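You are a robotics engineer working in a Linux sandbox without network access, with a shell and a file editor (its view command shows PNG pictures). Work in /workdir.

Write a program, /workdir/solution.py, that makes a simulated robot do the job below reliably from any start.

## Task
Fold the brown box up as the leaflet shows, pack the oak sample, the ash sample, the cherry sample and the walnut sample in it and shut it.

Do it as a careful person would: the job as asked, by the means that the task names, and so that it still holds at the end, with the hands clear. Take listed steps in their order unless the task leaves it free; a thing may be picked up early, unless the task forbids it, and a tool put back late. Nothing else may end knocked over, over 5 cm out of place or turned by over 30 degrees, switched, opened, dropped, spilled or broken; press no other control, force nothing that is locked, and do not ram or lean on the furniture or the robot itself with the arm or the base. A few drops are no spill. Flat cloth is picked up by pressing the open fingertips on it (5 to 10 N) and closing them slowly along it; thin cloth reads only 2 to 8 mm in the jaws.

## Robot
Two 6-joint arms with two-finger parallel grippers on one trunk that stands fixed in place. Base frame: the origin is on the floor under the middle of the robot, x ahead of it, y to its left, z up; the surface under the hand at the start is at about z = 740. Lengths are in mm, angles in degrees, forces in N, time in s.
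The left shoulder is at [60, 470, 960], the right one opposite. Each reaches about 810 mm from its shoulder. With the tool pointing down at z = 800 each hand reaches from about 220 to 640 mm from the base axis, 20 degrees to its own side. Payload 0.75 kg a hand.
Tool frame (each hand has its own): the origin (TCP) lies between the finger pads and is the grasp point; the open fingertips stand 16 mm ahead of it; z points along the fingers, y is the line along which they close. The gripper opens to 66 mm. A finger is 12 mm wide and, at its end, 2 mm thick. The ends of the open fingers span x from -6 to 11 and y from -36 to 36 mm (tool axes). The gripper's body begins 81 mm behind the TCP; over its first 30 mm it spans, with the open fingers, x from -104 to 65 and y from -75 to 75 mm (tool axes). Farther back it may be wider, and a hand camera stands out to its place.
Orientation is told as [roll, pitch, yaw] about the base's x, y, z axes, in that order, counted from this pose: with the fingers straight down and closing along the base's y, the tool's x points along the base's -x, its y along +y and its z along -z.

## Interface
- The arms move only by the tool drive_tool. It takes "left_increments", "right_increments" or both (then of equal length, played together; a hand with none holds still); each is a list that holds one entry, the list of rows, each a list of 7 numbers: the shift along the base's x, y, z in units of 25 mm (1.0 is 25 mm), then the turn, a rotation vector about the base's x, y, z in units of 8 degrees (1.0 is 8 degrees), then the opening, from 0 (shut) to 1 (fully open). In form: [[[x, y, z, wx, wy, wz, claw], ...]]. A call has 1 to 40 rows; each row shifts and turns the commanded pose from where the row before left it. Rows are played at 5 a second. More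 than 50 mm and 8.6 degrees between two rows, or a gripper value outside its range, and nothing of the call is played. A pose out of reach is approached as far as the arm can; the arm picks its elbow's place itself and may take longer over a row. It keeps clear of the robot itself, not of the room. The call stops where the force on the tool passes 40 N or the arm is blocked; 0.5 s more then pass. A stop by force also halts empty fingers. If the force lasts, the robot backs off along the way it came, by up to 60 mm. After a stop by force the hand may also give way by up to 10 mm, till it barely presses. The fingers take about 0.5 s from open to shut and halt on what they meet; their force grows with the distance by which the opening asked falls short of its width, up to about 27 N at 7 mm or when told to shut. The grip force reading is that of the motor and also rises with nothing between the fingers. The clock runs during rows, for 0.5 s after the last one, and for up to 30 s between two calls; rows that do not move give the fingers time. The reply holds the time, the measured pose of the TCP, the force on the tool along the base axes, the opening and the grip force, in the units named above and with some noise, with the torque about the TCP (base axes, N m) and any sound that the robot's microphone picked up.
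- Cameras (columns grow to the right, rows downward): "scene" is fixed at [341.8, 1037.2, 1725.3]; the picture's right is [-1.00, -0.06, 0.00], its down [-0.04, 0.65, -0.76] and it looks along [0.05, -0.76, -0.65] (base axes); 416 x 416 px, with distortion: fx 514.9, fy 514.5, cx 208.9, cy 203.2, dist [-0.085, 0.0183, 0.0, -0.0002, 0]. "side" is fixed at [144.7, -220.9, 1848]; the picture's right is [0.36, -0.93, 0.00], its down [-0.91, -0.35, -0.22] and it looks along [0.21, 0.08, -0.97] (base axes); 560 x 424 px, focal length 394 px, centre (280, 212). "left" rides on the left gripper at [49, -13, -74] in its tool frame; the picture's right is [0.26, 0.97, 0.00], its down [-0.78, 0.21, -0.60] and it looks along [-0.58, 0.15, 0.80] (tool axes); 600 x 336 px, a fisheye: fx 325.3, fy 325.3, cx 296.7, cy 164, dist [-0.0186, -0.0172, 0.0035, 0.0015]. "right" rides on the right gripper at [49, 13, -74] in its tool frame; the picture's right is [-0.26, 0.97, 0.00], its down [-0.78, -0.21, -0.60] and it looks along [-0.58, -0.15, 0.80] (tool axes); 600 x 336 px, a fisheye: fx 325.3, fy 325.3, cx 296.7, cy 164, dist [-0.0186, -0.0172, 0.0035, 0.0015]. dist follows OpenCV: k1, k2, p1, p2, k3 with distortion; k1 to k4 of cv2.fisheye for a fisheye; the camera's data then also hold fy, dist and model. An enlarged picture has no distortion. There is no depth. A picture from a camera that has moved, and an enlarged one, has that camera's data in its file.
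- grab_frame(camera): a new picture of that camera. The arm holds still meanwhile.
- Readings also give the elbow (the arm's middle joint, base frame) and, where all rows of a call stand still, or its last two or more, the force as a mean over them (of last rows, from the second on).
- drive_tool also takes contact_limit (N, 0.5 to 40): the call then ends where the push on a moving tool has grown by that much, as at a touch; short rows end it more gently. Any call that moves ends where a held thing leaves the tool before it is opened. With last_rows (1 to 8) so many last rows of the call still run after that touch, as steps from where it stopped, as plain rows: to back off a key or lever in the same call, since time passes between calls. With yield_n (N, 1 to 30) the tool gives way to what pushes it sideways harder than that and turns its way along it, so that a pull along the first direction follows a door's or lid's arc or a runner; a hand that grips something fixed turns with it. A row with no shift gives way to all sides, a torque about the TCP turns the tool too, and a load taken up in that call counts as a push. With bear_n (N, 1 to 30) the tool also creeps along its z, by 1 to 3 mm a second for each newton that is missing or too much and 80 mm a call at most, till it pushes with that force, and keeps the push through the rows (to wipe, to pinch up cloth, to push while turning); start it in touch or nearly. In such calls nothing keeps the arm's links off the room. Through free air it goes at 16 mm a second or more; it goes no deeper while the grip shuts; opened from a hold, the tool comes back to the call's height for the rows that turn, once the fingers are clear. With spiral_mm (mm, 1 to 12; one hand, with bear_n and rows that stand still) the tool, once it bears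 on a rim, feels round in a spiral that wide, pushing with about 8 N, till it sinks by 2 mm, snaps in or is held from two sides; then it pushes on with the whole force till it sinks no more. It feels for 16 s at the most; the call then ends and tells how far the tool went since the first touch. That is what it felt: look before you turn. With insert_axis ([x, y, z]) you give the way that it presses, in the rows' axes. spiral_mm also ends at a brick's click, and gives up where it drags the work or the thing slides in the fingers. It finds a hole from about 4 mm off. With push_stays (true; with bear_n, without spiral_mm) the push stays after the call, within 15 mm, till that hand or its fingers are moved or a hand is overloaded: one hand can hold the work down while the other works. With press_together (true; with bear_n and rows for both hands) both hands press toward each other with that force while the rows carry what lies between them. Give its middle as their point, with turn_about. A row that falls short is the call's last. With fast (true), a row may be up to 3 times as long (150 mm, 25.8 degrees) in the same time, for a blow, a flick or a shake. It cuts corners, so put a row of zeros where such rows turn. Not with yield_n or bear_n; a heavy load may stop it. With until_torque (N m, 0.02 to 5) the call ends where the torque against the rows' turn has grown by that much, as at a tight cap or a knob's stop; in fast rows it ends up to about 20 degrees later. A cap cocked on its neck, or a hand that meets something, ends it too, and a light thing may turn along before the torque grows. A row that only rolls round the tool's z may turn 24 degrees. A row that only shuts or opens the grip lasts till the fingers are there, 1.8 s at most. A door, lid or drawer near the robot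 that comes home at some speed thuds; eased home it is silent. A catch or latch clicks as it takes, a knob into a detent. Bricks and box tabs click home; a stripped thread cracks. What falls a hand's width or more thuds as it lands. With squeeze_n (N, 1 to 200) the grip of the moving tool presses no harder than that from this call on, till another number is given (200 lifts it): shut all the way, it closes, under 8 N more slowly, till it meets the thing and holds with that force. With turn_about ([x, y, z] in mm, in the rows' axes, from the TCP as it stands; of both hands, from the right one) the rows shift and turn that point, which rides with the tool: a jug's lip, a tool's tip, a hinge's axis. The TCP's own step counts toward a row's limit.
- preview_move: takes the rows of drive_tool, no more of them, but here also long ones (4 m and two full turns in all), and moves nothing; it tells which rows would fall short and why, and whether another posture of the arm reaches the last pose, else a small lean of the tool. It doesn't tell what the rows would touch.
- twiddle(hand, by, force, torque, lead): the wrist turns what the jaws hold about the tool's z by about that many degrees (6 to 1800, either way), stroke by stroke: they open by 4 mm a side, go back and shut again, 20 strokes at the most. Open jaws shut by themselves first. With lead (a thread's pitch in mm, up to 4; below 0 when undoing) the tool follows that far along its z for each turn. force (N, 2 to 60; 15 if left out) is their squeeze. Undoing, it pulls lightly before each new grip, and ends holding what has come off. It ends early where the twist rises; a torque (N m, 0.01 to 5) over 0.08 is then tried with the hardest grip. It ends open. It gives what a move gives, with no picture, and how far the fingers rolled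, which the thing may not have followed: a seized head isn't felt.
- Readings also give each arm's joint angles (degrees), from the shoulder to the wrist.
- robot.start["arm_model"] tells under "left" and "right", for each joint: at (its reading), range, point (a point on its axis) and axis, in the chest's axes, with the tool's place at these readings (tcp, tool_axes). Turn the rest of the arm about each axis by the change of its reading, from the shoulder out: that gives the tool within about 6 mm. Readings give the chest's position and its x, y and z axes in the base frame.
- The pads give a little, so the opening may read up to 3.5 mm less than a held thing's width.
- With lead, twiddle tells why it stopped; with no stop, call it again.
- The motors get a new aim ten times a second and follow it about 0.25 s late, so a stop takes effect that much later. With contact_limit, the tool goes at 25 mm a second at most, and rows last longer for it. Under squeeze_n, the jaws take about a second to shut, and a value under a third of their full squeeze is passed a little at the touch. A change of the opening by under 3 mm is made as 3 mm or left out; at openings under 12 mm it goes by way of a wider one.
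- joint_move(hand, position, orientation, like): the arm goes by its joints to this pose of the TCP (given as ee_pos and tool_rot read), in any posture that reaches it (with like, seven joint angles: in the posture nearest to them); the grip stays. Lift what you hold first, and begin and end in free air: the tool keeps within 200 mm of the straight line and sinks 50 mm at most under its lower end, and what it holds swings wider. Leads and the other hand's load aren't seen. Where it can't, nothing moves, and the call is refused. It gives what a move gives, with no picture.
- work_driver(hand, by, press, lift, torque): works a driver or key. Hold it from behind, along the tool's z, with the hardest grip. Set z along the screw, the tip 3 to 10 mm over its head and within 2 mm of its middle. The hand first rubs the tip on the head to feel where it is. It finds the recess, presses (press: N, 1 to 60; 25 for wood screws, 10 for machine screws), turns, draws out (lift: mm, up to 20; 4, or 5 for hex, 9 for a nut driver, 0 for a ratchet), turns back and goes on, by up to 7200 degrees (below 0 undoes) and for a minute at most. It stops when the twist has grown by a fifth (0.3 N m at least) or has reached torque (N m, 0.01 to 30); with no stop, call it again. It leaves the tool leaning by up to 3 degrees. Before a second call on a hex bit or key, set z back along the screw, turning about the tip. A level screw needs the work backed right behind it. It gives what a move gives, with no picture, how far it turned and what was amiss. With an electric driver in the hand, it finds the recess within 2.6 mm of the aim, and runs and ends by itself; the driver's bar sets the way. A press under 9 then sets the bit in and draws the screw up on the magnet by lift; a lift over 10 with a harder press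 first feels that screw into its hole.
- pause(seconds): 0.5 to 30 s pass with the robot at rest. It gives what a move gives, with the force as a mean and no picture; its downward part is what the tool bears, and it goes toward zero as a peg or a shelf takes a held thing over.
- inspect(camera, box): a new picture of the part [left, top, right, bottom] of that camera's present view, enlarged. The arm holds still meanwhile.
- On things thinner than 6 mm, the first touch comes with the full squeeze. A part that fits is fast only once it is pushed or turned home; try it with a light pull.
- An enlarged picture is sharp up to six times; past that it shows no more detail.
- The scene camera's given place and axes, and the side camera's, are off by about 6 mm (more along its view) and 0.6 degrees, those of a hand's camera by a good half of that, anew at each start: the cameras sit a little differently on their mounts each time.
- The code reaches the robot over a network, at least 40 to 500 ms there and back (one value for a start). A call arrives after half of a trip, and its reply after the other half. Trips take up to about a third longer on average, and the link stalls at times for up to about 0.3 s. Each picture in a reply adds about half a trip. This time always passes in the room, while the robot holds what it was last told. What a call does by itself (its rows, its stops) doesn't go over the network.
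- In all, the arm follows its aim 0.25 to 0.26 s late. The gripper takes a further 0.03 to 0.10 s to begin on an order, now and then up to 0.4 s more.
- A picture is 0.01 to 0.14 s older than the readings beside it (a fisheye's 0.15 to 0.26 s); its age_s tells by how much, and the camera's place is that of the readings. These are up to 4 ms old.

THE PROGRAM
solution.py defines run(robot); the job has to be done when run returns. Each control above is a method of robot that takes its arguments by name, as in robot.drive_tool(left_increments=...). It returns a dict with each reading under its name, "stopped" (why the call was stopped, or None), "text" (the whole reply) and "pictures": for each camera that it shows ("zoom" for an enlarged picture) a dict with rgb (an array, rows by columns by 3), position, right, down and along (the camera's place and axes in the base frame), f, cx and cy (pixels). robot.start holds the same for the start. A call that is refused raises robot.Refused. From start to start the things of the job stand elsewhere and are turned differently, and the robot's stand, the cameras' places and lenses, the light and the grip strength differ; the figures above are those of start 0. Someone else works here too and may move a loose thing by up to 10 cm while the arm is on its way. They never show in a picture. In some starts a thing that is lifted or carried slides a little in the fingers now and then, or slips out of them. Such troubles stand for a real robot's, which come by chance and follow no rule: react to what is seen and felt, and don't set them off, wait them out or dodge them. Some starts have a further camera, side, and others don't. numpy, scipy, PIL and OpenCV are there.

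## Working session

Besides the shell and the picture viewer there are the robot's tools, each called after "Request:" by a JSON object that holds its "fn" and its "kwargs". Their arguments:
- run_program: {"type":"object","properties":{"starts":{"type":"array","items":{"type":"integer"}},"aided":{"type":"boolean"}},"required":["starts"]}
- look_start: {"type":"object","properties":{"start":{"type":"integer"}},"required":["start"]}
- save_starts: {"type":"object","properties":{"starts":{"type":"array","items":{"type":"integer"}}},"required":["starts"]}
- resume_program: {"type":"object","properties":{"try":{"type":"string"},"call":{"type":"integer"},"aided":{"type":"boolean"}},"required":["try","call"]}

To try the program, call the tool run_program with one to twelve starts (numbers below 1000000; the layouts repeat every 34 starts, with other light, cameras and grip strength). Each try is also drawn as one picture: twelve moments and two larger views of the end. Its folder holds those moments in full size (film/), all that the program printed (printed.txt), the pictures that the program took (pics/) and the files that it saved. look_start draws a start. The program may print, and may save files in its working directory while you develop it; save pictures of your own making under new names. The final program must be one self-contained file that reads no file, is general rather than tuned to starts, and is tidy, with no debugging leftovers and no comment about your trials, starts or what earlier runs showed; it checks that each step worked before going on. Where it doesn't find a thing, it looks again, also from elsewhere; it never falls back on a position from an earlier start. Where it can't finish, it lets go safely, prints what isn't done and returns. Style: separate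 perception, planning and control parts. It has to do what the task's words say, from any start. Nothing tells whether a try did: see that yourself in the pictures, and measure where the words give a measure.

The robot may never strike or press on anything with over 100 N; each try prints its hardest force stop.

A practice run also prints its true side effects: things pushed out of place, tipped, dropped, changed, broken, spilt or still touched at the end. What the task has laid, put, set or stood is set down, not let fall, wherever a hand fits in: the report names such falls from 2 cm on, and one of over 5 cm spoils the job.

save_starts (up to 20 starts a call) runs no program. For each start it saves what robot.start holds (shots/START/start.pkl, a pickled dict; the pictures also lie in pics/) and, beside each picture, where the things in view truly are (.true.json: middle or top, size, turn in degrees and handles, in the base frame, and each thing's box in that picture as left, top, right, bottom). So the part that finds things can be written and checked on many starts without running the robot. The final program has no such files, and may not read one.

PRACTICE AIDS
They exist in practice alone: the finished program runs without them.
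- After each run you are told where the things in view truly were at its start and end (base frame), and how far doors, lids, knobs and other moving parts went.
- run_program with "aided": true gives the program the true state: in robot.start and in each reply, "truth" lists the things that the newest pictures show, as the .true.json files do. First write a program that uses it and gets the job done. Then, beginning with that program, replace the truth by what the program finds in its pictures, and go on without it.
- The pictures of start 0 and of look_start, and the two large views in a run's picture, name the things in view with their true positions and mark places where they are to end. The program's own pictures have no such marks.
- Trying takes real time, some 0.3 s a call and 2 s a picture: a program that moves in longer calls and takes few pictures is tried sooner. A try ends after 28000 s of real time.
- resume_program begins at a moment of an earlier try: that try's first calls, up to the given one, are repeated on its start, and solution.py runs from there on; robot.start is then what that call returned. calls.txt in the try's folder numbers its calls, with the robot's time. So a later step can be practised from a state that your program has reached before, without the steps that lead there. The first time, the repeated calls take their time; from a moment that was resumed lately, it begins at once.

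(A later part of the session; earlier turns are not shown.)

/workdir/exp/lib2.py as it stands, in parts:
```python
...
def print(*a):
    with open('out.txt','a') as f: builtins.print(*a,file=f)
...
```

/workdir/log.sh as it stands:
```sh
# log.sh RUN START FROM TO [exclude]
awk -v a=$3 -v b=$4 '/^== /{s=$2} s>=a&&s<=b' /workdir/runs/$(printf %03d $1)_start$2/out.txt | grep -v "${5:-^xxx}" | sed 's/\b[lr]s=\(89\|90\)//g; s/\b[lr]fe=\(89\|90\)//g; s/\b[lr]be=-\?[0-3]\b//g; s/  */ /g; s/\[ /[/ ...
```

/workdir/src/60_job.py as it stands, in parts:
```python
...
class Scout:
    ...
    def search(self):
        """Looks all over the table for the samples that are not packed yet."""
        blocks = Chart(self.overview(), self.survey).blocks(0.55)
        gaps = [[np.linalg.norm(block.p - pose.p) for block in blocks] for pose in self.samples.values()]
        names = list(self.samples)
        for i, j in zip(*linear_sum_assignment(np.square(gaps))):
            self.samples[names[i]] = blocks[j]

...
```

```bash
cd /workdir; ./log.sh 85 258126 22 24 "missing" | cut -c1-170 | sed 's/rbe=[0-9-]* //; s/lbe=[0-9-]* //; s/wt=[0-9-]* //; s/iw=[0-9-]* //; s/fw=[0-9-]* //' | head -60
```

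```text
== 22 shutting the box real 756 oak[430, 100, 753]-90/0 ash[428, 19, 753]90/0 che[368, 98, 753]90/0 wal[369, 16, 753]90/0
841 L[1 -356 130] e[1 -1 0] F[6 0 -1] w66 R[4 485 131] e[0 -0 1] F[2 -0 -2] w66 lf=52 llw=102 rlw=99 B(0,-1,0) 
INJECT move
845 tow L[0 -87 77] e[0 2 2] F[1 1 2] w40 bw=38 B(0,-1,0) 
848 tow L[-1 -89 30] e[-1 -1 -0] F[1 -1 5] w8 bw=38 B(0,-1,0) 
851 tow L[-38 -151 30] e[1 1 0] F[3 4 -2] w8 bw=38 B(-24,-65,8) 
852 grip<tow L[-39 -153 30] e[-0 -1 -0] F[3 3 -3] w41 bw=38 B(-24,-65,8) 
854 lift<tow L[-41 -155 72] e[-1 -3 -3] F[-0 0 -4] w41 bw=38 B(-24,-65,8) 
858 L[-2 -358 128] e[-1 -4 -2] F[5 0 -1] w65 R[4 485 131] e[0 -0 1] F[0 0 0] w66 lf=52 rlw=99 B(-24,-65,8) 
858 moved lf=52 rlw=99 B(-24,-65,8) 
859 stand_over<see_lid R[3 485 128] e[-0 -0 -2] F[-5 1 1] w66 lf=52 rlw=99 B(-24,-65,8) 
863 stand_over<see_lid L[-2 -99 168] e[-2 2 -1] F[-5 -4 -1] w65 bw=38 B(-24,-65,8) 
 fitting [{'back': 52, 'lid': 8, 'flap': 56}, {'back': 52, 'lid': 28, 'flap': 56}] | bw=38
 see left False [42. 196. 1. 1.7] [398.8 65.1 179.7] [0. 0. 0.] B(-24,-65,8)
 see left False [106. 182. 0.7 2.5] [398.8 65.1 179.7] [0. 0. 0.] B(-24,-65,8)
871 hold<hold_roll L[2 -89 128] e[2 -1 0] F[5 2 -3] w49 bw=38 B(-24,-65,8) 
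873 hold<hold_roll L[1 -89 75] e[1 -1 0] F[1 1 2] w49 bw=38 B(-24,-65,8) 
874 hold<hold_roll L[-0 -87 56] e[-0 1 0] F[1 -0 2] w49 bw=38 B(-24,-65,8) 
876 hold<hold_roll L[-10 -94 33] e[-10 -6 -20] F[2 1 2] w49 bw=38 B(-24,-65,8) 
883 swing<lower_lid R[1 154 77] e[1 -2 3] F[1 0 2] w66 l=-3 lf=53 rlw=99 llw=102 B(-24,-65,8) 
885 swing<lower_lid R[4 133 42] e[4 1 4] F[-1 2 -1] w66 l=-3 rlw=97 lf=69 llw=102 B(-25,-88,9) 
888 swing<lower_lid R[-4 69 74] e[-4 -2 -1] F[-4 3 3] w66 l=-2 rlw=96 lf=76 llw=102 bw=20 B(-28,-132,8) 
890 withdraw<lower_lid L[-0 -167 113] e[-0 1 -0] F[5 1 -3] w49 l=-2 rlw=96 lf=76 llw=102 bw=20 B(-28,-132,8) 
892 lower_lid<shut R[-2 43 73] e[-2 1 -3] F[-3 5 2] w66 l=-2 rlw=96 lf=77 llw=102 bw=18 B(-29,-158,9) 
896 tuck_flap<shut L[-3 -160 158] e[-3 1 -1] F[-4 -3 -1] w53 l=-2 rlw=96 lf=77 llw=102 bw=18 B(-29,-159,9) 
899 tuck_flap<shut L[1 -90 124] e[1 1 2] F[-2 -1 1] w53 l=-2 rlw=96 lf=77 llw=102 bw=18 B(-29,-159,9) 
900 settle<tuck_flap L[1 -90 122] e[1 1 -0] F[3 2 0] w53 l=-2 rlw=96 lf=77 llw=102 bw=18 B(-29,-159,9) 
902 tuck_flap<shut L[3 -96 100] e[3 -3 -2] F[5 4 -2] w53 l=-2 rlw=96 lf=77 llw=102 bw=18 B(-29,-159,9) 
904 withdraw<tuck_flap R[2 102 86] e[2 0 0] F[5 -4 -2] w66 lf=53 l=-3 rlw=96 llw=102 bw=17 B(-29,-159,9) 
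907 tuck_flap<shut R[2 95 10] e[2 0 4] F[-4 5 2] w66 l=-4 lf=53 rlw=96 llw=102 bw=5 B(-29,-159,9) 
908 settle<tuck_flap R[2 95 6] e[2 0 0] F[-4 5 2] w66 l=-4 lf=53 rlw=96 llw=102 bw=4 B(-29,-159,9) 
910 tuck_flap<shut R[2 95 4] e[2 -0 4] F[-2 3 26] w66 lf=53 rlw=96 llw=102 B(-29,-159,9) 
912 tuck_flap<shut L[-4 -77 80] e[-4 5 -2] F[0 -1 0] w53 lf=53 rlw=96 llw=102 B(-29,-159,9) 
914 tuck_flap<shut L[-2 -73 80] e[-2 4 3] F[-4 -3 1] w53 lf=53 rlw=96 llw=102 B(-29,-159,9) 
915 tuck_flap<shut L[-4 -72 68] e[-4 7 3] F[-1 -0 2] w53 lf=53 rlw=96 llw=102 B(-29,-159,9) 
917 tuck_flap<shut L[-6 -74 62] e[-6 8 4] F[-3 -4 0] w53 lf=53 rlw=96 llw=102 B(-29,-159,9) 
924 tuck_flap<shut L[3 -98 50] e[3 -8 -3] F[-4 -4 0] w53 lf=53 rlw=96 llw=102 B(-29,-159,9) 
926 tuck_flap<shut L[4 -97 125] e[4 -6 2] F[0 -1 -3] w53 lf=53 rlw=96 llw=102 B(-29,-159,9) 
929 tuck_flap<shut R[-2 131 117] e[-2 1 -3] F[0 -2 -2] w66 lf=53 rlw=96 llw=102 B(-29,-158,8) 
934 stand_over<see_lid R[2 485 127] e[-2 0 -3] F[4 -1 -0] w66 llw=102 rlw=96 B(-29,-158,8) 
938 stand_over<see_lid L[6 -109 170] e[6 -8 1] F[4 4 -1] w66 B(-29,-158,8) 
 fitting [{'back': 88, 'lid': 88, 'flap': 88}, {'back': 88, 'lid': 92, 'flap': 88}] | 
 seek [389 45] -172 was [398.8 64.8 179.7] | 
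While shutting the box: the box has moved.
941 let_go<attempt L[-1 -100 170] e[-1 1 1] F[3 2 2] w66 B(-29,-158,8) 
943 grip<let_go L[-1 -100 170] e[-1 1 1] F[3 2 1] w66 B(-29,-158,8) 
944 lift<let_go L[-1 -101 178] e[-1 0 -1] F[-0 0 -3] w66 B(-29,-158,8) 
945 let_go<attempt R[4 484 132] e[1 -1 2] F[-2 -1 -1] w66 B(-29,-158,8) 
946 grip<let_go R[5 484 132] e[1 -1 2] F[-1 -0 -1] w66 B(-29,-158,8) 
947 lift<let_go R[5 484 140] e[1 -1 0] F[1 -0 -3] w66 B(-29,-158,8) 
951 recover<attempt L[-1 -354 130] e[-0 1 0] F[4 0 -0] w66 R[4 484 130] e[0 -1 -0] F[-1 1 1] w66 lf=53 B(-29,-158,8) 
954 find_box<lay_out L[-63 -164 213] e[-2 -1 -1] F[-3 -3 -2] w66 R[-45 263 166] e[1 -0 1] F[-4 5 -0] w66 lf=53 rlw=96 B(-29,-158,8) 
 fitting [{'back': 88, 'lid': 88, 'flap': 88}, {'back': 88, 'lid': 92, 'flap': 88}] | lf=53 rlw=96
 seek [379 155] 180 was [398.8 64.8 179.7] | lf=53 rlw=96
 seek [379 155] 180 was [398.8 64.8 179.7] | lf=53 rlw=96
 fitting [{'back': 24, 'lid': 0, 'flap': 56}, {'back': 24, 'lid': 0, 'flap': 56}] | lf=53 rlw=96
 seek [379 155] 180 was [378.8 154.8 179.7] | lf=53 rlw=96
 seek [379 155] 180 was [378.8 154.8 179.7] | lf=53 rlw=96
 fitting [{'back': 24, 'lid': 0, 'flap': 56}, {'back': 24, 'lid': 0, 'flap': 56}] | lf=53 rlw=96
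 seek [379 155] 180 was [378.8 154.8 179.7] | lf=53 rlw=96
```

```bash
cd /workdir; sed -n '/^class Survey/,$p' src/20_vision.py; grep -n "LID_SHAPES\|FRONT_SHAPES" -A3 src/10_geometry.py; sed -n '/^def clearance/,/^def [a-z]*(.*):$/p' src/40_planning.py | head -30
```

```text
class Survey:
    """A Kalman filter over the joints' reading errors, the cameras' mounting errors and the box's place."""

    SLOTS = {"left": slice(0, 12), "right": slice(12, 24), "scene": slice(24, 30), "side": slice(30, 36)}
    BOX = slice(36, 39)
    PICTURE_NOISE = np.diag(vec(0.6, 0.6, 0.6, 0.12, 0.12, 0.12) ** 2)

    def __init__(self):
        self.angles = {}
        self.forget()

    def forget(self):
        arm = [0.8, 0.8, 0.8, 2.0, 2.0, 2.0] + [2.5] * 3 + [0.35] * 3
        fixed = [7.0] * 3 + [0.7] * 3
        self.state = np.zeros(39)
        self.spread = np.diag(np.square(arm * 2 + fixed * 2 + [0.0] * 3))

    @property
    def box(self):
        return box_frame(*self.state[self.BOX])

    def offsets(self, hand):
        return self.state[self.SLOTS[hand]][:6]

    def unsettle(self, mm, degrees, box=None):
        """The box may have moved by about so much, from where it was or from a new guess."""
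        if box is not None:
            self.state[self.BOX] = (*box.p[:2], box.yaw)
        self.spread[self.BOX, self.BOX] += np.diag(vec(mm, mm, degrees) ** 2)

    def camera(self, view, state=None):
        """Where the camera truly was."""
        errors = (self.state if state is None else state)[self.SLOTS[view.name]]
        if view.joints is None:
            return nudged(view.pose, errors)
        mount = arm_chain(view.name, view.joints)[0].inverse() @ view.pose
        return arm_chain(view.name, view.joints + errors[:6])[0] @ nudged(mount, errors[6:])

    def camera_in_box(self, view, state=None):
        state = self.state if state is None else state
        return box_frame(*state[self.BOX]).inverse() @ self.camera(view, state)

    def absorb(self, view):
        """Fits the box's outline to a picture and learns from it. Tells whether it fitted."""
        guess = self.camera_in_box(view)
        moved = [self.camera_in_box(view, self.state + 0.01 * e) for e in np.eye(len(self.state))]
        slope = np.array([np.r_[m.p - guess.p, turn_between(guess.R, m.R)] for m in moved]).T / 0.01
        expected = slope @ self.spread @ slope.T + self.PICTURE_NOISE
        root = np.linalg.cholesky(expected)
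        x = np.zeros(6)
        for reach in (36, 24, 16, 10, 6, 4, 3):
            points, pixels, normals = outline_points(view, nudged(guess, root @ x), self.angles)
            if len(points) < 25:
                return False
            offset, clear = edge_offsets(view, pixels, normals, reach)
            if clear.sum() < 25:
                return False
            points, normals, found = points[clear], normals[clear], (pixels + offset[:, None] * normals)[clear]

            def misfit(x):
                gaps = ((view.project(points, nudged(guess, root @ x)) - found) * normals).sum(1)
                return np.r_[0.5 * softened(gaps, max(0.7, reach / 5)), x]

            fit = least_squares(misfit, x, max_nfev=20)
            x = fit.x
        if np.median(np.abs(fit.fun[:-6])) > 0.4 or np.linalg.norm(x) > 7:
            return False
        gain = self.spread @ slope.T @ np.linalg.inv(expected)
        self.state = self.state + gain @ root @ x
        self.spread = self.spread - gain @ (expected - root @ np.linalg.inv(fit.jac.T @ fit.jac) @ root.T) @ gain.T
        return True

    def follow(self, view):
        """Absorbs a picture of a box that may have moved a little or, failing that, more. Tells whether it fitted."""
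        for mm, degrees in ((3, 1), (15, 5)):
            spread = self.spread.copy()
            self.unsettle(mm, degrees)
            if self.absorb(view):
                return True
            self.spread = spread
        return False

    def missing(self, view):
        """The share of the box, as far as a picture should show it, in whose place there is table."""
        mask = cv2.erode(silhouette(view, self.camera_in_box(view), self.angles), np.ones((5, 5)))
        seen = view.card[mask > 0]
        return (seen < 0).sum() / (np.abs(seen).sum() + 300)

    def seek(self, views, angles):
        """The pose near the last one in which a box folded like this covers the most card and the least table."""
        poses = panel_poses(angles)
        points = np.vstack([poses[name] @ (0.8 * rim[1, ::6] + 0.2 * rim[1].mean(0)) for name, (rim, _) in RIMS.items()])
        shifts = table_grid(10, (-120, -120), (121, 121), 0).reshape(-1, 1, 3)
        frames = [box_frame(*self.box.p[:2], self.box.yaw + spin) for spin in range(-32, 33, 4)]
        scores = np.array([sum(view.sample(view.project(frame @ points + shifts, self.camera(view)), view.card).sum(1)
                               for view in views) for frame in frames])
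        frame, shift = np.unravel_index(scores.argmax(), scores.shape)
        return frames[frame].shifted(shifts[shift, 0])

    def coverage(self, views, box, angles):
        """How much more card than table the pictures show in the place of such a box, but for its floppy ears."""
        outline = partial(silhouette, names=[name for name in PANELS if "ear" not in name])
        return sum(view.card[outline(view, box.inverse() @ self.camera(view), angles) > 0].sum() for view in views)

    def fitting(self, views, shapes):
        """Those of these sets of crease angles with which the box fits the pictures."""
        scores = np.array([self.coverage(views, self.box, {**self.angles, **shape}) for shape in shapes])
        return [shape for shape, score in zip(shapes, scores) if score > scores.max() - 100]

    def relocate(self, views, shapes):
        """Finds the box roughly where it may have moved far, and may have sprung into another of these shapes."""
        for _ in range(3 if shapes else 1):
            forms = [self.angles] + [{**self.angles, **shape} for shape in shapes and self.fitting(views, shapes)[:1]]
            guesses = [(box, angles) for angles in forms for box in (self.box, self.seek(views, angles))]
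            box, angles = max(guesses, key=lambda guess: self.coverage(views, *guess))
            self.angles.update(angles)
            self.unsettle(0, 0, box)

    def crease_angle(self, view, name, top=112):
        """The highest angle of a crease that fits the box's outline in a picture."""
        return self.fitting([view], [{name: angle} for angle in range(0, top + 1, 2)])[-1][name]

    def ear_angle(self, view, name):
        """An ear is seen against card: this is the angle at which its rim lies on the strongest edges."""
        camera, points, runs = self.camera_in_box(view), RIMS[name][0].mean(0), RIMS[name][1][0]
        free = (np.abs(points[:, 1]) > FLOOR_Y + 15) & runs.any(1)

        def strength(angle):
            pose = panel_poses({**self.angles, name: angle})[name]
            pixels = view.project(pose @ points[free], camera)
            along = view.project(pose @ (points + runs)[free], camera) - pixels
            across = along[:, ::-1] * vec(1, -1) / (np.linalg.norm(along, axis=1, keepdims=True) + 1e-6)
            colour = view.sample(pixels[:, None] + np.arange(-6, 7, 3)[:, None] * across[:, None])
            steps = np.abs(np.diff(np.log(colour + 10), axis=1)).max(2).sum(1)
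            lit = colour.max(2).min(1) > 22
            return np.minimum(steps[lit], 0.8).sum() / (lit.sum() + 6)

        return max(range(-45, 124, 3), key=strength)
122:FRONT_SHAPES = [dict(front=89.5, top=89.5, inner=89.5)] + [dict(front=angle, top=60, inner=50) for angle in range(15, 80, 5)]
123:LID_SHAPES = [dict(back=back, lid=gape - back, flap=np.interp(gape, (155, 165), (56, 88)))
124-              for gape in range(0, 181, 4) for back in [np.interp(gape, (0, 52, 106, 150), (0, 52, 52, 88))]]
125-
126-
def clearance(box, angles, start, end, least):
    """How high the fingertips have to go between two points, to pass over the box."""
    poses = panel_poses(angles)
    points = box @ np.vstack([poses[name] @ RIMS[name][0][1] for name in PANELS])
    way = (end - start)[:2]
    shares = np.clip((points - start)[:, :2] @ way / (way @ way + 1), 0, 1)
    near = np.linalg.norm((points - start)[:, :2] - shares[:, None] * way, axis=1) < 110
    return max(least, points[near, 2].max(initial=0) - TABLE_Z + 30)


def posture(hand, tool):
```

```bash
cd /workdir; ./log.sh 85 869423 22 24 "missing\|seek" | cut -c1-170 | sed 's/wt=[0-9-]* //; s/iw=[0-9-]* //; s/fw=[0-9-]* //' | sed -n '12,75p'; cat exp/sees.py | head -30
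```

```text
868 swing<lower_lid L[-2 36 114] e[-2 -1 4] F[-3 4 2] w66 l=40 llw=102 rlw=102 bw=90 lbe=90 rbe=92 lf=53 B(-1,-2,0) 
871 withdraw<lower_lid R[-1 -167 112] e[-1 1 -1] F[4 1 -3] w51 l=40 llw=102 rlw=102 bw=90 lbe=90 rbe=92 lf=53 B(-1,-2,0) 
872 lower_lid<shut L[-3 28 86] e[-3 -1 4] F[-3 3 4] w66 l=63 bw=90 lf=53 llw=102 lbe=90 rlw=102 rbe=92 B(-1,-2,0) 
INJECT abort (22, 'lower_lid<shut', 1)
While shutting the box: injected.
874 let_go<attempt R[-1 -167 112] e[-1 1 -1] F[3 3 -2] w51 l=64 bw=90 lf=53 llw=102 lbe=90 rlw=102 rbe=92 B(-1,-2,0) 
875 grip<let_go R[-1 -167 113] e[-1 1 -0] F[4 2 -2] w65 l=64 bw=90 lf=53 llw=102 lbe=90 rlw=102 rbe=92 B(-1,-2,0) 
876 lift<let_go R[-3 -168 122] e[-3 0 -1] F[-1 -0 -3] w65 l=64 bw=90 lf=53 llw=102 lbe=90 rlw=102 rbe=92 B(-1,-2,0) 
877 let_go<attempt L[-2 28 86] e[-2 -1 3] F[-3 2 2] w66 l=64 bw=90 lf=53 llw=102 lbe=90 rlw=102 rbe=92 B(-1,-2,0) 
878 grip<let_go L[-2 28 86] e[-2 -1 3] F[-3 3 3] w66 l=64 bw=90 lf=53 llw=102 lbe=90 rlw=102 rbe=92 B(-1,-2,0) 
879 lift<let_go L[-2 29 101] e[-2 0 0] F[0 1 -4] w66 l=51 bw=89 llw=102 rlw=102 lbe=90 rbe=92 lf=53 B(1,-6,0) 
886 recover<attempt L[-12 481 130] e[1 1 0] F[0 0 3] w66 R[17 -359 131] e[-3 1 1] F[1 0 -2] w65 l=34 lf=53 llw=102 rlw=102 bw=47 B(2,-7,-2) 
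891 find_box<lay_out L[-101 302 339] e[-2 -0 -1] F[-3 3 -4] w66 R[-57 -168 211] e[1 -1 -3] F[-3 -3 -1] w65 lf=53 llw=102 l=34 lbe=90 rlw=102 B(2,-7,-2) 
 fitting [{'back': 52, 'lid': 32, 'flap': 56}, {'back': 52, 'lid': 32, 'flap': 56}] | lf=53 llw=102 l=34 lbe=90 rlw=102
 fitting [{'back': 52, 'lid': 32, 'flap': 56}, {'back': 52, 'lid': 32, 'flap': 56}] | lf=53 llw=102 l=34 lbe=90 rlw=102
 fitting [{'back': 52, 'lid': 32, 'flap': 56}, {'back': 52, 'lid': 32, 'flap': 56}] | lf=53 llw=102 l=34 lbe=90 rlw=102
 see left True [127. 344. 0.2 1. ] [394.8 -65.4 -4.4] [1.1 -5.3 1.8] B(0,-2,0)
 see right True [124. 304. 0.2 0.9] [394.9 -65.4 -4.1] [0.2 0. 0.3] B(0,-2,0)
901 tow<lay_out R[2 -87 79] e[2 1 4] F[1 1 2] w39 rbe=92 lbe=90 bw=47 rlw=102 llw=102 B(0,-2,0) 
904 tow<lay_out R[0 -87 31] e[0 1 1] F[2 2 8] w8 rbe=92 lbe=90 bw=46 lf=53 rlw=102 B(1,4,0) 
906 tow<lay_out R[10 -86 31] e[-2 2 1] F[-6 -5 3] w8 rbe=92 lbe=90 bw=45 lf=53 rlw=102 B(-0,4,7) 
907 grip<tow R[10 -87 29] e[-2 1 -1] F[-4 -5 1] w40 rbe=92 lbe=90 bw=45 lf=53 rlw=102 B(-0,4,7) 
909 lift<tow R[9 -89 72] e[-3 -0 -3] F[-1 -1 -4] w40 rbe=92 lbe=90 bw=45 lf=53 rlw=102 B(-0,4,7) 
911 find_box<lay_out L[-93 320 366] e[2 3 1] F[0 -0 -2] w66 R[-65 -160 213] e[-1 1 -1] F[4 4 1] w65 lf=53 llw=102 lbe=90 l=33 rlw=102 B(-2,5,1) 
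 fitting [{'back': 52, 'lid': 24, 'flap': 56}, {'back': 52, 'lid': 24, 'flap': 56}] | lf=53 llw=102 lbe=90 l=33 rlw=102
 fitting [{'back': 52, 'lid': 28, 'flap': 56}, {'back': 52, 'lid': 28, 'flap': 56}] | lf=53 llw=102 lbe=90 l=33 rlw=102
 fitting [{'back': 52, 'lid': 28, 'flap': 56}, {'back': 52, 'lid': 28, 'flap': 56}] | lf=53 llw=102 lbe=90 l=33 rlw=102
 see left True [152. 354. 0.2 1. ] [393.2 -56.3 1.9] [-3.8 -0.3 -0.1] B(2,-5,1)
 see right True [87. 256. 0.2 1.2] [394.1 -57.2 2.1] [1. -0.9 0.2] B(1,-4,1)
924 stand_over<see_lid L[23 476 129] e[-1 -0 -1] F[0 -1 -0] w66 llw=102 lf=53 lbe=90 l=33 rlw=102 B(1,-4,1) 
926 stand_over<see_lid R[0 -103 168] e[0 -2 -1] F[-4 -4 0] w65 rlw=102 llw=102 lf=53 l=33 rbe=92 B(1,-4,1) 
 fitting [{'back': 52, 'lid': 28, 'flap': 56}, {'back': 52, 'lid': 28, 'flap': 56}] | rlw=102 llw=102 lf=53 l=33 rbe=92
 see right True [96. 193. 0.3 1.3] [394.6 -61. 2.3] [0.4 -3.8 0.1] B(0,-0,1)
934 hold<hold_roll R[-0 -86 130] e[-0 2 2] F[6 3 -2] w49 rbe=92 lbe=90 rlw=102 llw=102 l=33 B(0,-0,1) 
936 hold<hold_roll R[-2 -89 72] e[-2 -1 -3] F[-2 -2 1] w49 lbe=90 rbe=92 bw=45 llw=102 rlw=102 B(0,-0,1) 
937 hold<hold_roll R[1 -88 57] e[1 -0 1] F[-4 -2 2] w49 rbe=92 lbe=90 bw=45 rlw=102 llw=102 B(0,-0,1) 
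939 hold<hold_roll R[0 -89 48] e[0 -1 -5] F[-2 -0 11] w49 rbe=92 lbe=90 bw=45 rlw=102 llw=102 B(0,-0,-0) 
946 swing<lower_lid L[-1 148 78] e[-1 -1 1] F[-1 0 2] w66 l=29 llw=102 rlw=102 bw=1 lbe=90 rbe=92 lf=70 B(0,-0,1) 
948 swing<lower_lid L[8 145 33] e[8 10 -1] F[-5 11 5] w66 l=15 rlw=102 llw=102 rbe=92 lbe=90 B(4,-12,-0) 
950 swing<lower_lid L[-3 72 70] e[-3 -2 -1] F[-2 3 3] w66 l=24 llw=102 rlw=102 lbe=89 B(4,-77,2) 
953 withdraw<lower_lid R[2 -166 115] e[2 2 2] F[4 1 -3] w49 l=24 llw=102 rlw=102 lbe=89 rbe=91 lf=82 B(4,-77,2) 
954 lower_lid<shut L[-1 43 74] e[-1 0 -2] F[-4 5 2] w66 l=24 llw=102 rlw=102 lbe=89 rbe=91 lf=82 B(5,-105,2) 
959 tuck_flap<shut R[1 -160 160] e[1 1 1] F[-3 -3 0] w53 l=24 llw=102 rlw=102 lbe=89 rbe=91 lf=82 B(5,-105,2) 
961 tuck_flap<shut R[-1 -90 125] e[-1 1 3] F[-0 -0 2] w53 l=24 llw=102 rlw=102 lbe=89 rbe=91 lf=82 B(5,-105,2) 
962 settle<tuck_flap R[-1 -91 121] e[-1 0 -1] F[-5 -6 -0] w53 l=24 llw=102 rlw=102 lbe=89 rbe=91 lf=82 B(5,-105,2) 
964 tuck_flap<shut R[2 -95 99] e[2 -2 -3] F[5 5 -1] w53 l=24 llw=102 rlw=102 lbe=89 rbe=91 lf=82 B(5,-106,2) 
966 withdraw<tuck_flap L[2 103 84] e[2 0 -2] F[4 -3 -3] w66 l=24 lf=58 rlw=102 llw=102 lbe=89 rbe=91 B(5,-106,2) 
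969 tuck_flap<shut L[4 94 10] e[4 -1 4] F[-3 5 2] w66 l=3 rlw=102 llw=102 lf=58 lbe=89 rbe=91 B(5,-106,2) 
970 settle<tuck_flap L[3 95 7] e[3 0 1] F[1 -0 3] w66 rlw=102 llw=102 lf=58 lbe=89 rbe=91 B(5,-106,2) 
971 settle<tuck_flap L[0 95 6] e[0 0 -0] F[2 -1 2] w66 rlw=102 llw=102 lf=58 lbe=89 rbe=91 B(5,-106,2) 
973 tuck_flap<shut L[1 95 5] e[1 0 5] F[-2 6 27] w66 rlw=102 llw=102 lf=58 lbe=89 rbe=91 B(5,-106,2) 
975 tuck_flap<shut R[-6 -75 79] e[-6 7 -3] F[1 1 0] w53 rlw=102 llw=102 lbe=89 rbe=91 lf=58 B(5,-107,2) 
976 tuck_flap<shut R[-3 -72 80] e[-3 5 3] F[-5 -3 1] w53 rlw=102 llw=102 lbe=89 rbe=91 lf=58 B(5,-107,2) 
978 tuck_flap<shut R[-1 -72 69] e[-1 7 4] F[-1 -0 2] w53 rlw=102 llw=102 lbe=89 rbe=91 lf=58 B(5,-107,2) 
979 tuck_flap<shut R[-4 -75 62] e[-4 7 4] F[-5 -3 1] w53 rlw=102 llw=102 lbe=89 rbe=91 lf=58 B(5,-107,2) 
986 tuck_flap<shut R[5 -101 50] e[5 -10 -3] F[-3 -4 0] w53 rlw=102 llw=102 rbe=91 lbe=89 lf=58 B(5,-107,2) 
988 tuck_flap<shut R[7 -99 124] e[7 -8 1] F[1 -0 -3] w53 rlw=102 llw=102 lf=58 rbe=91 lbe=89 B(5,-107,2) 
991 tuck_flap<shut L[-3 131 116] e[-3 1 -4] F[0 -1 -3] w66 lf=58 l=3 llw=102 rlw=102 rbe=91 lbe=89 B(5,-106,2) 
996 stand_over<see_lid L[22 479 127] e[-3 -0 -3] F[5 -0 -1] w66 rbe=91 lbe=89 l=3 rlw=102 B(5,-106,2) 
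1000 stand_over<see_lid R[8 -108 171] e[8 -7 2] F[6 6 0] w65 rbe=91 lbe=89 lf=58 rlw=102 B(5,-106,2) 
 fitting [{'back': 0, 'lid': 0, 'flap': 56}, {'back': 0, 'lid': 0, 'flap': 56}] | rbe=91 lbe=89 lf=58 rlw=102
While shutting the box: the box has moved.
1003 let_go<attempt L[23 479 129] e[-2 -1 -1] F[-5 1 -1] w66 rbe=91 lbe=89 lf=58 rlw=102 B(5,-106,2) 
1004 grip<let_go L[23 479 129] e[-1 -1 -1] F[-4 1 -0] w66 rbe=91 lbe=89 lf=58 rlw=102 B(5,-106,2) 
import sys,glob,re,collections
for run in sys.argv[1:]:
  for d in sorted(glob.glob(f'/workdir/runs/{int(run):03d}_*')):
    step=0; prev=''; out=[]
    for l in open(d+'/out.txt'):
        if l.startswith('== '): step=int(l.split()[1])
        elif l.startswith('  see '):
            q=[float(x) for x in re.search(r'\[([^]]*)\]',l).group(1).split()]
            if step>0 and ('False' in l or q[3]>3.5 or q[2]>0.42): out.append(f"{step}:{prev}:{l.split()[1][0]}{'F' if 'False' in l else ''}{q}")
        elif l[0].isdigit(): prev=l.split()[1].split('<')[0]
    print(run,d.split('start')[1],' '.join(out))
```

```bash
cd /workdir; d=$(ls -d runs/085_*367706*); ls $d; grep -n "56[4-9]\.\|570\." $d/calls.txt | cut -c1-300 | head; cat exp/forces.py | head -30; python3 exp/forces.py 85 | cut -c1-250
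```

```text
anchors.pkl
calls.txt
film
film.png
log.pkl
looks.pkl
out.txt
pics
printed.txt
solution.py
state.txt
275:275 565.5 s drive_tool
276:276 567.4 s drive_tool
277:277 568.5 s drive_tool
278:278 569.5 s drive_tool
279:279 570.6 s drive_tool
"""forces.py RUN..: per step, highest force reading of the holding / working arm"""
exec(open('/workdir/exp/dev.py').read())
for run in sys.argv[1:]:
  for d in sorted(glob.glob(f'/workdir/runs/{int(run):03d}_*')):
    T=[(int(l.split()[1]),float(l.split()[2])) for l in open(d+'/state.txt')]
    H={};W={}
    for A,r,s in loadlog(d+'/log.pkl'):
        k=max([i for i,t in T if t<r['clock']],default=0)
        for h,a in A.items():
            f=np.linalg.norm(r[h+'_contact_force']); D=W if a['moved'] else H
            D[k]=max(D.get(k,0),f)
    print(d.split('start')[1].ljust(7),' '.join(f'{H.get(k,0):2.0f}/{W.get(k,0):2.0f}' for k in list(range(3,17))+[max(W)]))
129535  31/30 29/32 26/ 6 26/ 6 26/14 28/33 29/26 19/30 30/28 29/30 24/33 17/17 17/ 8 21/20  4/ 8
224193  36/34 35/31 31/ 6 31/ 4 31/12 32/28 25/32 25/29 32/31 31/33 32/35 20/19 20/ 7 21/22  4/ 5
232585  32/31 32/33 30/ 7 30/ 5 30/12 31/31 28/29 26/33 32/29 30/35 30/34 19/19 18/ 5 21/20  4/ 6
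258126  32/30 28/30 25/ 6 25/ 5 25/16 27/32 28/27 25/29 31/28 28/30 25/27 17/18 18/ 9 20/19 30/27
367706  35/33 32/34 26/ 7 27/ 5 27/11 27/32 25/27 24/31 32/30 30/29 35/34 17/16 18/ 8 27/25  6/ 3
524075  31/28 27/33 24/ 5 24/ 5 25/11 26/31 26/29 25/29 32/29 29/30 29/29 18/17 18/ 9 18/18  7/ 6
695463  29/28 28/31 25/ 6 25/ 5 26/13 28/31 27/23 27/30 29/27 29/30 27/35 18/18 17/ 6 20/19  5/ 6
791546  31/31 28/31 25/ 6 26/ 6 26/15 27/30 27/24 20/30 29/28 28/31 26/30 19/18 19/ 8 21/20 24/22
869423  36/33 33/32 31/ 7 30/ 5 30/14 31/29 27/27 26/33 28/26 27/31 26/32 19/17 19/ 8 19/19 30/28
876265  34/32 31/32 29/ 7 29/ 6 29/16 30/32 25/27 22/33 30/28 29/34 27/36 20/20 19/ 9 22/20  5/ 7
923910  36/34 32/31 29/ 6 29/ 6 29/ 9 30/31 24/25 19/30 31/30 30/34 28/32 19/18 17/ 9 20/18  3/ 7
953478  30/28 27/30 30/29 29/ 5 28/14 28/30 24/30 23/31 29/29 28/31 27/30 18/17 18/10 20/22  5/ 4
```

```bash
cd /workdir; python3 exp/sees.py 77 84 85 | cut -c1-420; grep -c "" /dev/null; grep -h "STOP" runs/07[37]_*/out.txt runs/08[45]_*/out.txt | grep -v "left the tool" | cut -c1-90 | sort | uniq -c
```

```text
77 138412 4:withdraw:l[82.0, 136.0, 0.5, 2.8]
77 230038 14:fold_ear:lF[0.0, 0.0, 0.0, 0.0] 14:fold_ear:lF[0.0, 0.0, 0.0, 0.0]
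77 278149 4:withdraw:r[86.0, 138.0, 0.2, 4.7] 6:fold_ear:r[92.0, 184.0, 0.5, 0.8]
77 291780 14:fold_ear:lF[0.0, 0.0, 0.0, 0.0] 14:fold_ear:lF[0.0, 0.0, 0.0, 0.0]
77 335885 3:withdraw:r[92.0, 130.0, 0.1, 4.1]
77 373313 
77 540643 
77 540787 
77 557616 
77 900515 14:fold_ear:lF[0.0, 0.0, 0.0, 0.0] 14:fold_ear:lF[0.0, 0.0, 0.0, 0.0]
77 926633 
84 172133 14:fold_ear:lF[0.0, 0.0, 0.0, 0.0] 14:fold_ear:lF[0.0, 0.0, 0.0, 0.0]
84 182902 
84 191755 
84 225382 
84 278627 6:fold_ear:r[72.0, 189.0, 0.5, 1.5]
84 284170 
84 399595 
84 497650 17:find_box:rF[50.0, 228.0, 0.7, 2.2] 17:find_box:lF[77.0, 387.0, 1.1, 0.6] 17:find_box:r[87.0, 291.0, 0.3, 3.6] 17:find_box:rF[87.0, 265.0, 0.7, 3.0]
84 561077 22:find_box:lF[0.0, 0.0, 0.0, 0.0] 22:find_box:rF[0.0, 0.0, 0.0, 0.0] 22:find_box:lF[0.0, 0.0, 0.0, 0.0] 22:find_box:rF[0.0, 0.0, 0.0, 0.0] 22:find_box:lF[0.0, 0.0, 0.0, 0.0] 22:find_box:lF[29.0, 230.0, 1.1, 1.6] 22:find_box:rF[0.0, 0.0, 0.0, 0.0] 22:find_box:rF[0.0, 0.0, 0.0, 0.0] 22:find_box:lF[49.0, 229.0, 0.7, 3.7] 22:find_box:rF[0.0, 0.0, 0.0, 0.0] 22:find_box:lF[0.0, 0.0, 0.0, 0.0] 22:find_box:rF[0.0,
84 674078 
84 781575 4:withdraw:l[77.0, 136.0, 0.2, 4.6] 6:fold_ear:l[71.0, 189.0, 0.5, 2.1]
84 816509 3:find_box:lF[193.0, 330.0, 0.9, 1.0]
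85 129535 
85 224193 
85 232585 
85 258126 22:stand_over:lF[42.0, 196.0, 1.0, 1.7] 22:stand_over:lF[106.0, 182.0, 0.7, 2.5] 22:find_box:lF[52.0, 298.0, 1.1, 0.6] 22:find_box:rF[38.0, 250.0, 1.1, 1.5]
85 367706 13:find_box:r[141.0, 459.0, 0.2, 6.6] 16:lift_lid:l[90.0, 137.0, 0.5, 2.2]
85 524075 
85 695463 
85 791546 4:withdraw:r[84.0, 137.0, 0.2, 4.0] 14:fold_ear:lF[0.0, 0.0, 0.0, 0.0] 14:fold_ear:lF[0.0, 0.0, 0.0, 0.0]
85 869423 14:fold_ear:lF[0.0, 0.0, 0.0, 0.0] 22:find_box:lF[195.0, 567.0, 0.6, 0.8]
85 876265 6:fold_ear:l[67.0, 181.0, 0.5, 1.5] 16:find_box:rF[0.0, 0.0, 0.0, 0.0]
85 923910 
85 953478 5:find_box:l[172.0, 329.0, 0.5, 0.7] 5:find_box:r[232.0, 427.0, 0.3, 4.4]
0
      1 STOP stopped in row 2 (right hand): the force on the tool passed its limit at 40 N (the re
      1 STOP stopped in row 3 (right hand): the force on the tool passed its limit at 40 N (the re
      1 STOP stopped in row 33 (left hand): the force on the tool passed its limit at 44 N (the re
      1 STOP stopped in row 5 (right hand): the force on the tool passed its limit at 40 N (the re
      1 STOP stopped in row 6 (left hand): the force on the tool passed its limit at 40 N (the rea
      1 STOP stopped in row 9 (right hand): the force on the tool passed its limit at 47 N (the re
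      1 STOP stopped in row 9 (right hand): the force on the tool passed its limit at 50 N (the re
      1 STOP stopped in row 9 (right hand): the force on the tool passed its limit at 51 N (the re
```

```bash
cd /workdir; cat > /tmp/h.py <<'E'
import glob,re,numpy as np
out=[]
for f in glob.glob('runs/07[37]_*/out.txt')+glob.glob('runs/08[45]_*/out.txt'):
    for l in open(f):
        if ' hold<' in l:
            m=re.search(r'e\[([^]]*)\] F\[([^]]*)\]',l)
            e=np.array(m.group(1).split(),float);F=np.array(m.group(2).split(),float)
            out.append((np.linalg.norm(e),e[2],F[2],f[5:22],l.split()[1]))
out.sort(key=lambda o:o[1]); print(out[:8]); out.sort(key=lambda o:-o[0]); print([o for o in out if o[2]>8][:5], len(out))
E
python3 /tmp/h.py; grep -n "^def distance" -A4 src/*.py; grep -n "^def straight" -A22 src/40_planning.py; grep -n "^def detour" -A28 src/40_planning.py; cat exp/x4.py | head -70
```

```text
src/40_planning.py:29:def distance(a, b):
src/40_planning.py-30-    """How far two tool poses are apart, with a degree counted as a millimetre and a half."""
src/40_planning.py-31-    return math.hypot(np.linalg.norm(a.p - b.p), 1.5 * np.linalg.norm(turn_between(a.R, b.R)))
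src/40_planning.py-32-
src/40_planning.py-33-
34:def straight(start, aims, speed=1.0):
35-    """One aim for each row, along straight pieces, with a gentle start and end."""
36-    aims = [start, *aims]
37-    lengths = [max(np.linalg.norm(b.tool.p - a.tool.p) / 12, np.linalg.norm(turn_between(a.tool.R, b.tool.R)) / 4,
38-                   abs(b.opening - a.opening) / 25, np.linalg.norm(b.push - a.push) / 7, 1e-3) / speed
39-               for a, b in zip(aims, aims[1:])]
40-    marks = np.r_[0, np.cumsum(lengths)]
41-    places = np.interp(eased(marks[-1]) * marks[-1], marks, np.arange(len(aims)))
42-    return [aims[i].toward(aims[i + 1], s - i) for s in places for i in [min(int(s), len(aims) - 2)]]
43-
44-
45-def eased(rows):
46-    """Shares of a way at the end of each row, for a way that takes so many rows at full speed."""
47-    steps = np.ones(math.ceil(rows) + (rows > 2))
48-    if rows > 2:
49-        steps[[0, -1]] = 0.5
50-    return np.cumsum(steps) / steps.sum()
51-
52-
53-# Outermost points of the gripper with its cameras, in the tool's frame.
54-HULL = np.array([(x, s * y, z) for s in (1, -1) for x, y, z in
55-                 [(6, 36, 17), (-6, 36, 17), (20, 76, -72), (-20, 76, -72), (20, 76, -100), (-20, 76, -100),
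56-                  (65, 28, -66), (65, 28, -88), (-60, 25, -115), (-113, 25, -115), (-113, 25, -158)]], float)
84:def detour(hand, start, end, height):
85-    """A way through free air: up, across by the joints and down."""
86-    def raised(aim):
87-        tool = aim.tool.shifted(Z * max(0.0, TABLE_Z + height - (aim.tool @ HULL)[:, 2].min()))
88-        return Aim(within_reach(hand, tool), aim.opening, at=aim.at)
89-
90-    first, last = raised(start), raised(end)
91-    q0, q1 = posture(hand, first.tool), posture(hand, last.tool)
92-    across = [raised(Aim(arm_chain(hand, q0 + t * (q1 - q0))[0], first.opening + t * (last.opening - first.opening)))
93-              for t in np.linspace(0, 1, 13)[1:]]
94-    return straight(start, [first, *across, end], speed=1.8)
95-
96-
97-def upright(camera_side):
98-    """Fingers straight down, with the hand's camera toward this side."""
99-    return np.column_stack([camera_side, np.cross(-Z, camera_side), -Z])
100-
101-
102-def leaning(R, toward, degrees):
103-    """The same hand with its upper end leant toward a level direction."""
104-    return turn(np.cross(Z, toward), degrees) @ R
105-
106-
107-def fingertip(point, R, opening=0.0, side=None, push=(0, 0, 0)):
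108-    """The aim that puts the shut fingers' tip, or that of the open finger on this side, at a point."""
109-    at = vec(0, 0 if side is None else np.sign(R[:, 1] @ side) * opening / 2, TIP)
110-    return Aim(Pose(point - R @ at, R), opening, push, at)
111-
112-
PLANS={
 (416,-16): dict(deaf=1),
 (336,-14): dict(abort=[(22,'tuck_flap<shut',3)]),
 (364,-130): dict(shift=[1,17,18,19],miss=[20]),
 (392,13): dict(abort=[(22,'tuck_flap<shut',8)]),
 (303,-35): dict(abort=[(16,'swing<raise_back',3)],noside=1),
 (450,-118): dict(abort=[(16,'lift_lid<raise_back',3),(22,'swing<lower_lid',3)]),
 (347,-118): dict(abort=[(9,'roll_front<attempt',14),(13,'sweep<fold_up',2)]),
 (440,14): dict(move=[22],noside=1),
 (364,-117): dict(abort=[(9,'pinch_roll<roll_front',4),(12,'sweep<fold_up',4)]),
 (338,-18): dict(abort=[(14,'fold_ear<fold_back_ear',2),(16,'swing<raise_back',3)]),
 (366,-12): dict(abort=[(22,'lower_lid<shut',1)]),
 (340,-103): dict(move=[9],abort=[(5,'fold_ear<fold_front_ear',2)]),
}
def hook(job):
    rig,scout,folder,packer=job.rig,job.scout,job.folder,job.packer
    if 'PLAN' in globals(): plan=PLAN
    else:
        c=[t for t in rig.robot.start['truth'] if t['name']=='brown box'][0]['centre']
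        plan=PLANS[min(PLANS,key=lambda k:abs(k[0]-c[0])+abs(k[1]-c[1]))]
    print('PLAN',plan); now=dict(i=-1); seen={}
    if plan.get('noside'): scout.cameras=['scene']
    steps=job.steps(); attempt=job.attempt
    def attempted(what,step):
        i=now['i']=[w for w,_ in steps].index(what); seen.clear(); S=rig.survey
        if i in plan.get('move',[]):
            rig.travel({a:standing_by(h) for h,a in rig.arms.items()})
            B=S.box; s=np.sign(B.R[1,1]); far=box_frame(B.p[0]-25,B.p[1]-65*s,B.yaw-9*s); print('INJECT move')
            (folder.tow if folder.angles.get('front',0)>80 else folder.drag)([between(B,far,t) for t in (0,*eased(9))])
            rig.travel({a:standing_by(h) for h,a in rig.arms.items()}); st(rig,'moved')
        if i==10 and plan.get('deaf'): rig.clicks=-9; print('INJECT deaf')
        if i in plan.get('wrong',[]): S.state[36:]+=(40,-70,12); print('INJECT wrong box')
        if i in plan.get('shift',[]):
            n=list(scout.samples)[0]; scout.samples[n]=scout.samples[n].shifted(turn(Z,100*i)@vec(90,0,0)); print('INJECT shift',n)
        return attempt(what,step)
    job.attempt=attempted
    see=scout.see_sample
    def saw(name):
        arm=see(name)
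        if now['i'] in plan.get('miss',[]):
            plan['miss'].remove(now['i']); scout.samples[name]=scout.samples[name].shifted(scout.samples[name].R@vec(10,35,0)); print('INJECT miss')
        return arm
    scout.see_sample=saw
    play=Rig.play
    def _logged(self,ways,*a,**k):
        tag=_tag(); play(self,ways,*a,**k); seen[tag]=seen.get(tag,0)+1
        for kind in ('slip','abort'):
            for e in plan.get(kind,[]):
                if e[0]==now['i'] and tag.startswith(e[1]) and seen[tag]==(e[2] if len(e)>2 else 1):
                    plan[kind].remove(e); print('INJECT',kind,e)
                    if kind=='abort': raise Trouble('injected')
                    arm=list(ways)[0]; _play(self,{arm:[arm.aim.copy(opening=56)]},rest=5); _play(self,{arm:[arm.aim.copy(opening=0)]},rest=3); st(self,'stow dropped',arm)
                    raise Slipped('injected')
    globals()['_tag']=_tag2
    Rig.play=_logged
def _tag2():
    f=sys._getframe(2); names=[]
    while f:
        n=f.f_code.co_name
        if n not in ('move','travel','play','_logged','<listcomp>','<dictcomp>','run','<module>','shift','look_at') and 'self' in f.f_locals and type(f.f_locals['self']).__name__ in ('Rig','Folder','Packer','Scout','Job'): names.append(n)
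        f=f.f_back
    return '<'.join(names[:2])Traceback (most recent call last):
  File "/tmp/h.py", line 7, in <module>
    e=np.array(m.group(1).split(),float);F=np.array(m.group(2).split(),float)
               ^^^^^^^
AttributeError: 'NoneType' object has no attribute 'group'
```

```bash
cd /workdir; sed -i "s/            e=np.array/            if not m: continue\n            e=np.array/" /tmp/h.py; python3 /tmp/h.py
```

```text
[(np.float64(23.15167380558045), np.float64(-20.0), np.float64(2.0), '085_start258126/o', 'hold<hold_roll'), (np.float64(10.295630140987), np.float64(-9.0), np.float64(12.0), '073_start503852/o', 'hold<hold_roll'), (np.float64(8.602325267042627), np.float64(-8.0), np.float64(27.0), '077_start557616/o', 'hold<crease_lid'), (np.float64(8.306623862918075), np.float64(-8.0), np.float64(25.0), '077_start291780/o', 'hold<crease_lid'), (np.float64(8.306623862918075), np.float64(-8.0), np.float64(23.0), '084_start497650/o', 'hold<crease_lid'), (np.float64(9.643650760992955), np.float64(-8.0), np.float64(16.0), '084_start172133/o', 'hold<hold_roll'), (np.float64(7.280109889280518), np.float64(-7.0), np.float64(27.0), '085_start258126/o', 'hold<crease_lid'), (np.float64(6.6332495807108), np.float64(-6.0), np.float64(25.0), '077_start230038/o', 'hold<crease_lid')]
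[(np.float64(10.295630140987), np.float64(-9.0), np.float64(12.0), '073_start503852/o', 'hold<hold_roll'), (np.float64(9.643650760992955), np.float64(-8.0), np.float64(16.0), '084_start172133/o', 'hold<hold_roll'), (np.float64(8.602325267042627), np.float64(-8.0), np.float64(27.0), '077_start557616/o', 'hold<crease_lid'), (np.float64(8.306623862918075), np.float64(-8.0), np.float64(25.0), '077_start291780/o', 'hold<crease_lid'), (np.float64(8.306623862918075), np.float64(-8.0), np.float64(23.0), '084_start497650/o', 'hold<crease_lid')] 954
```

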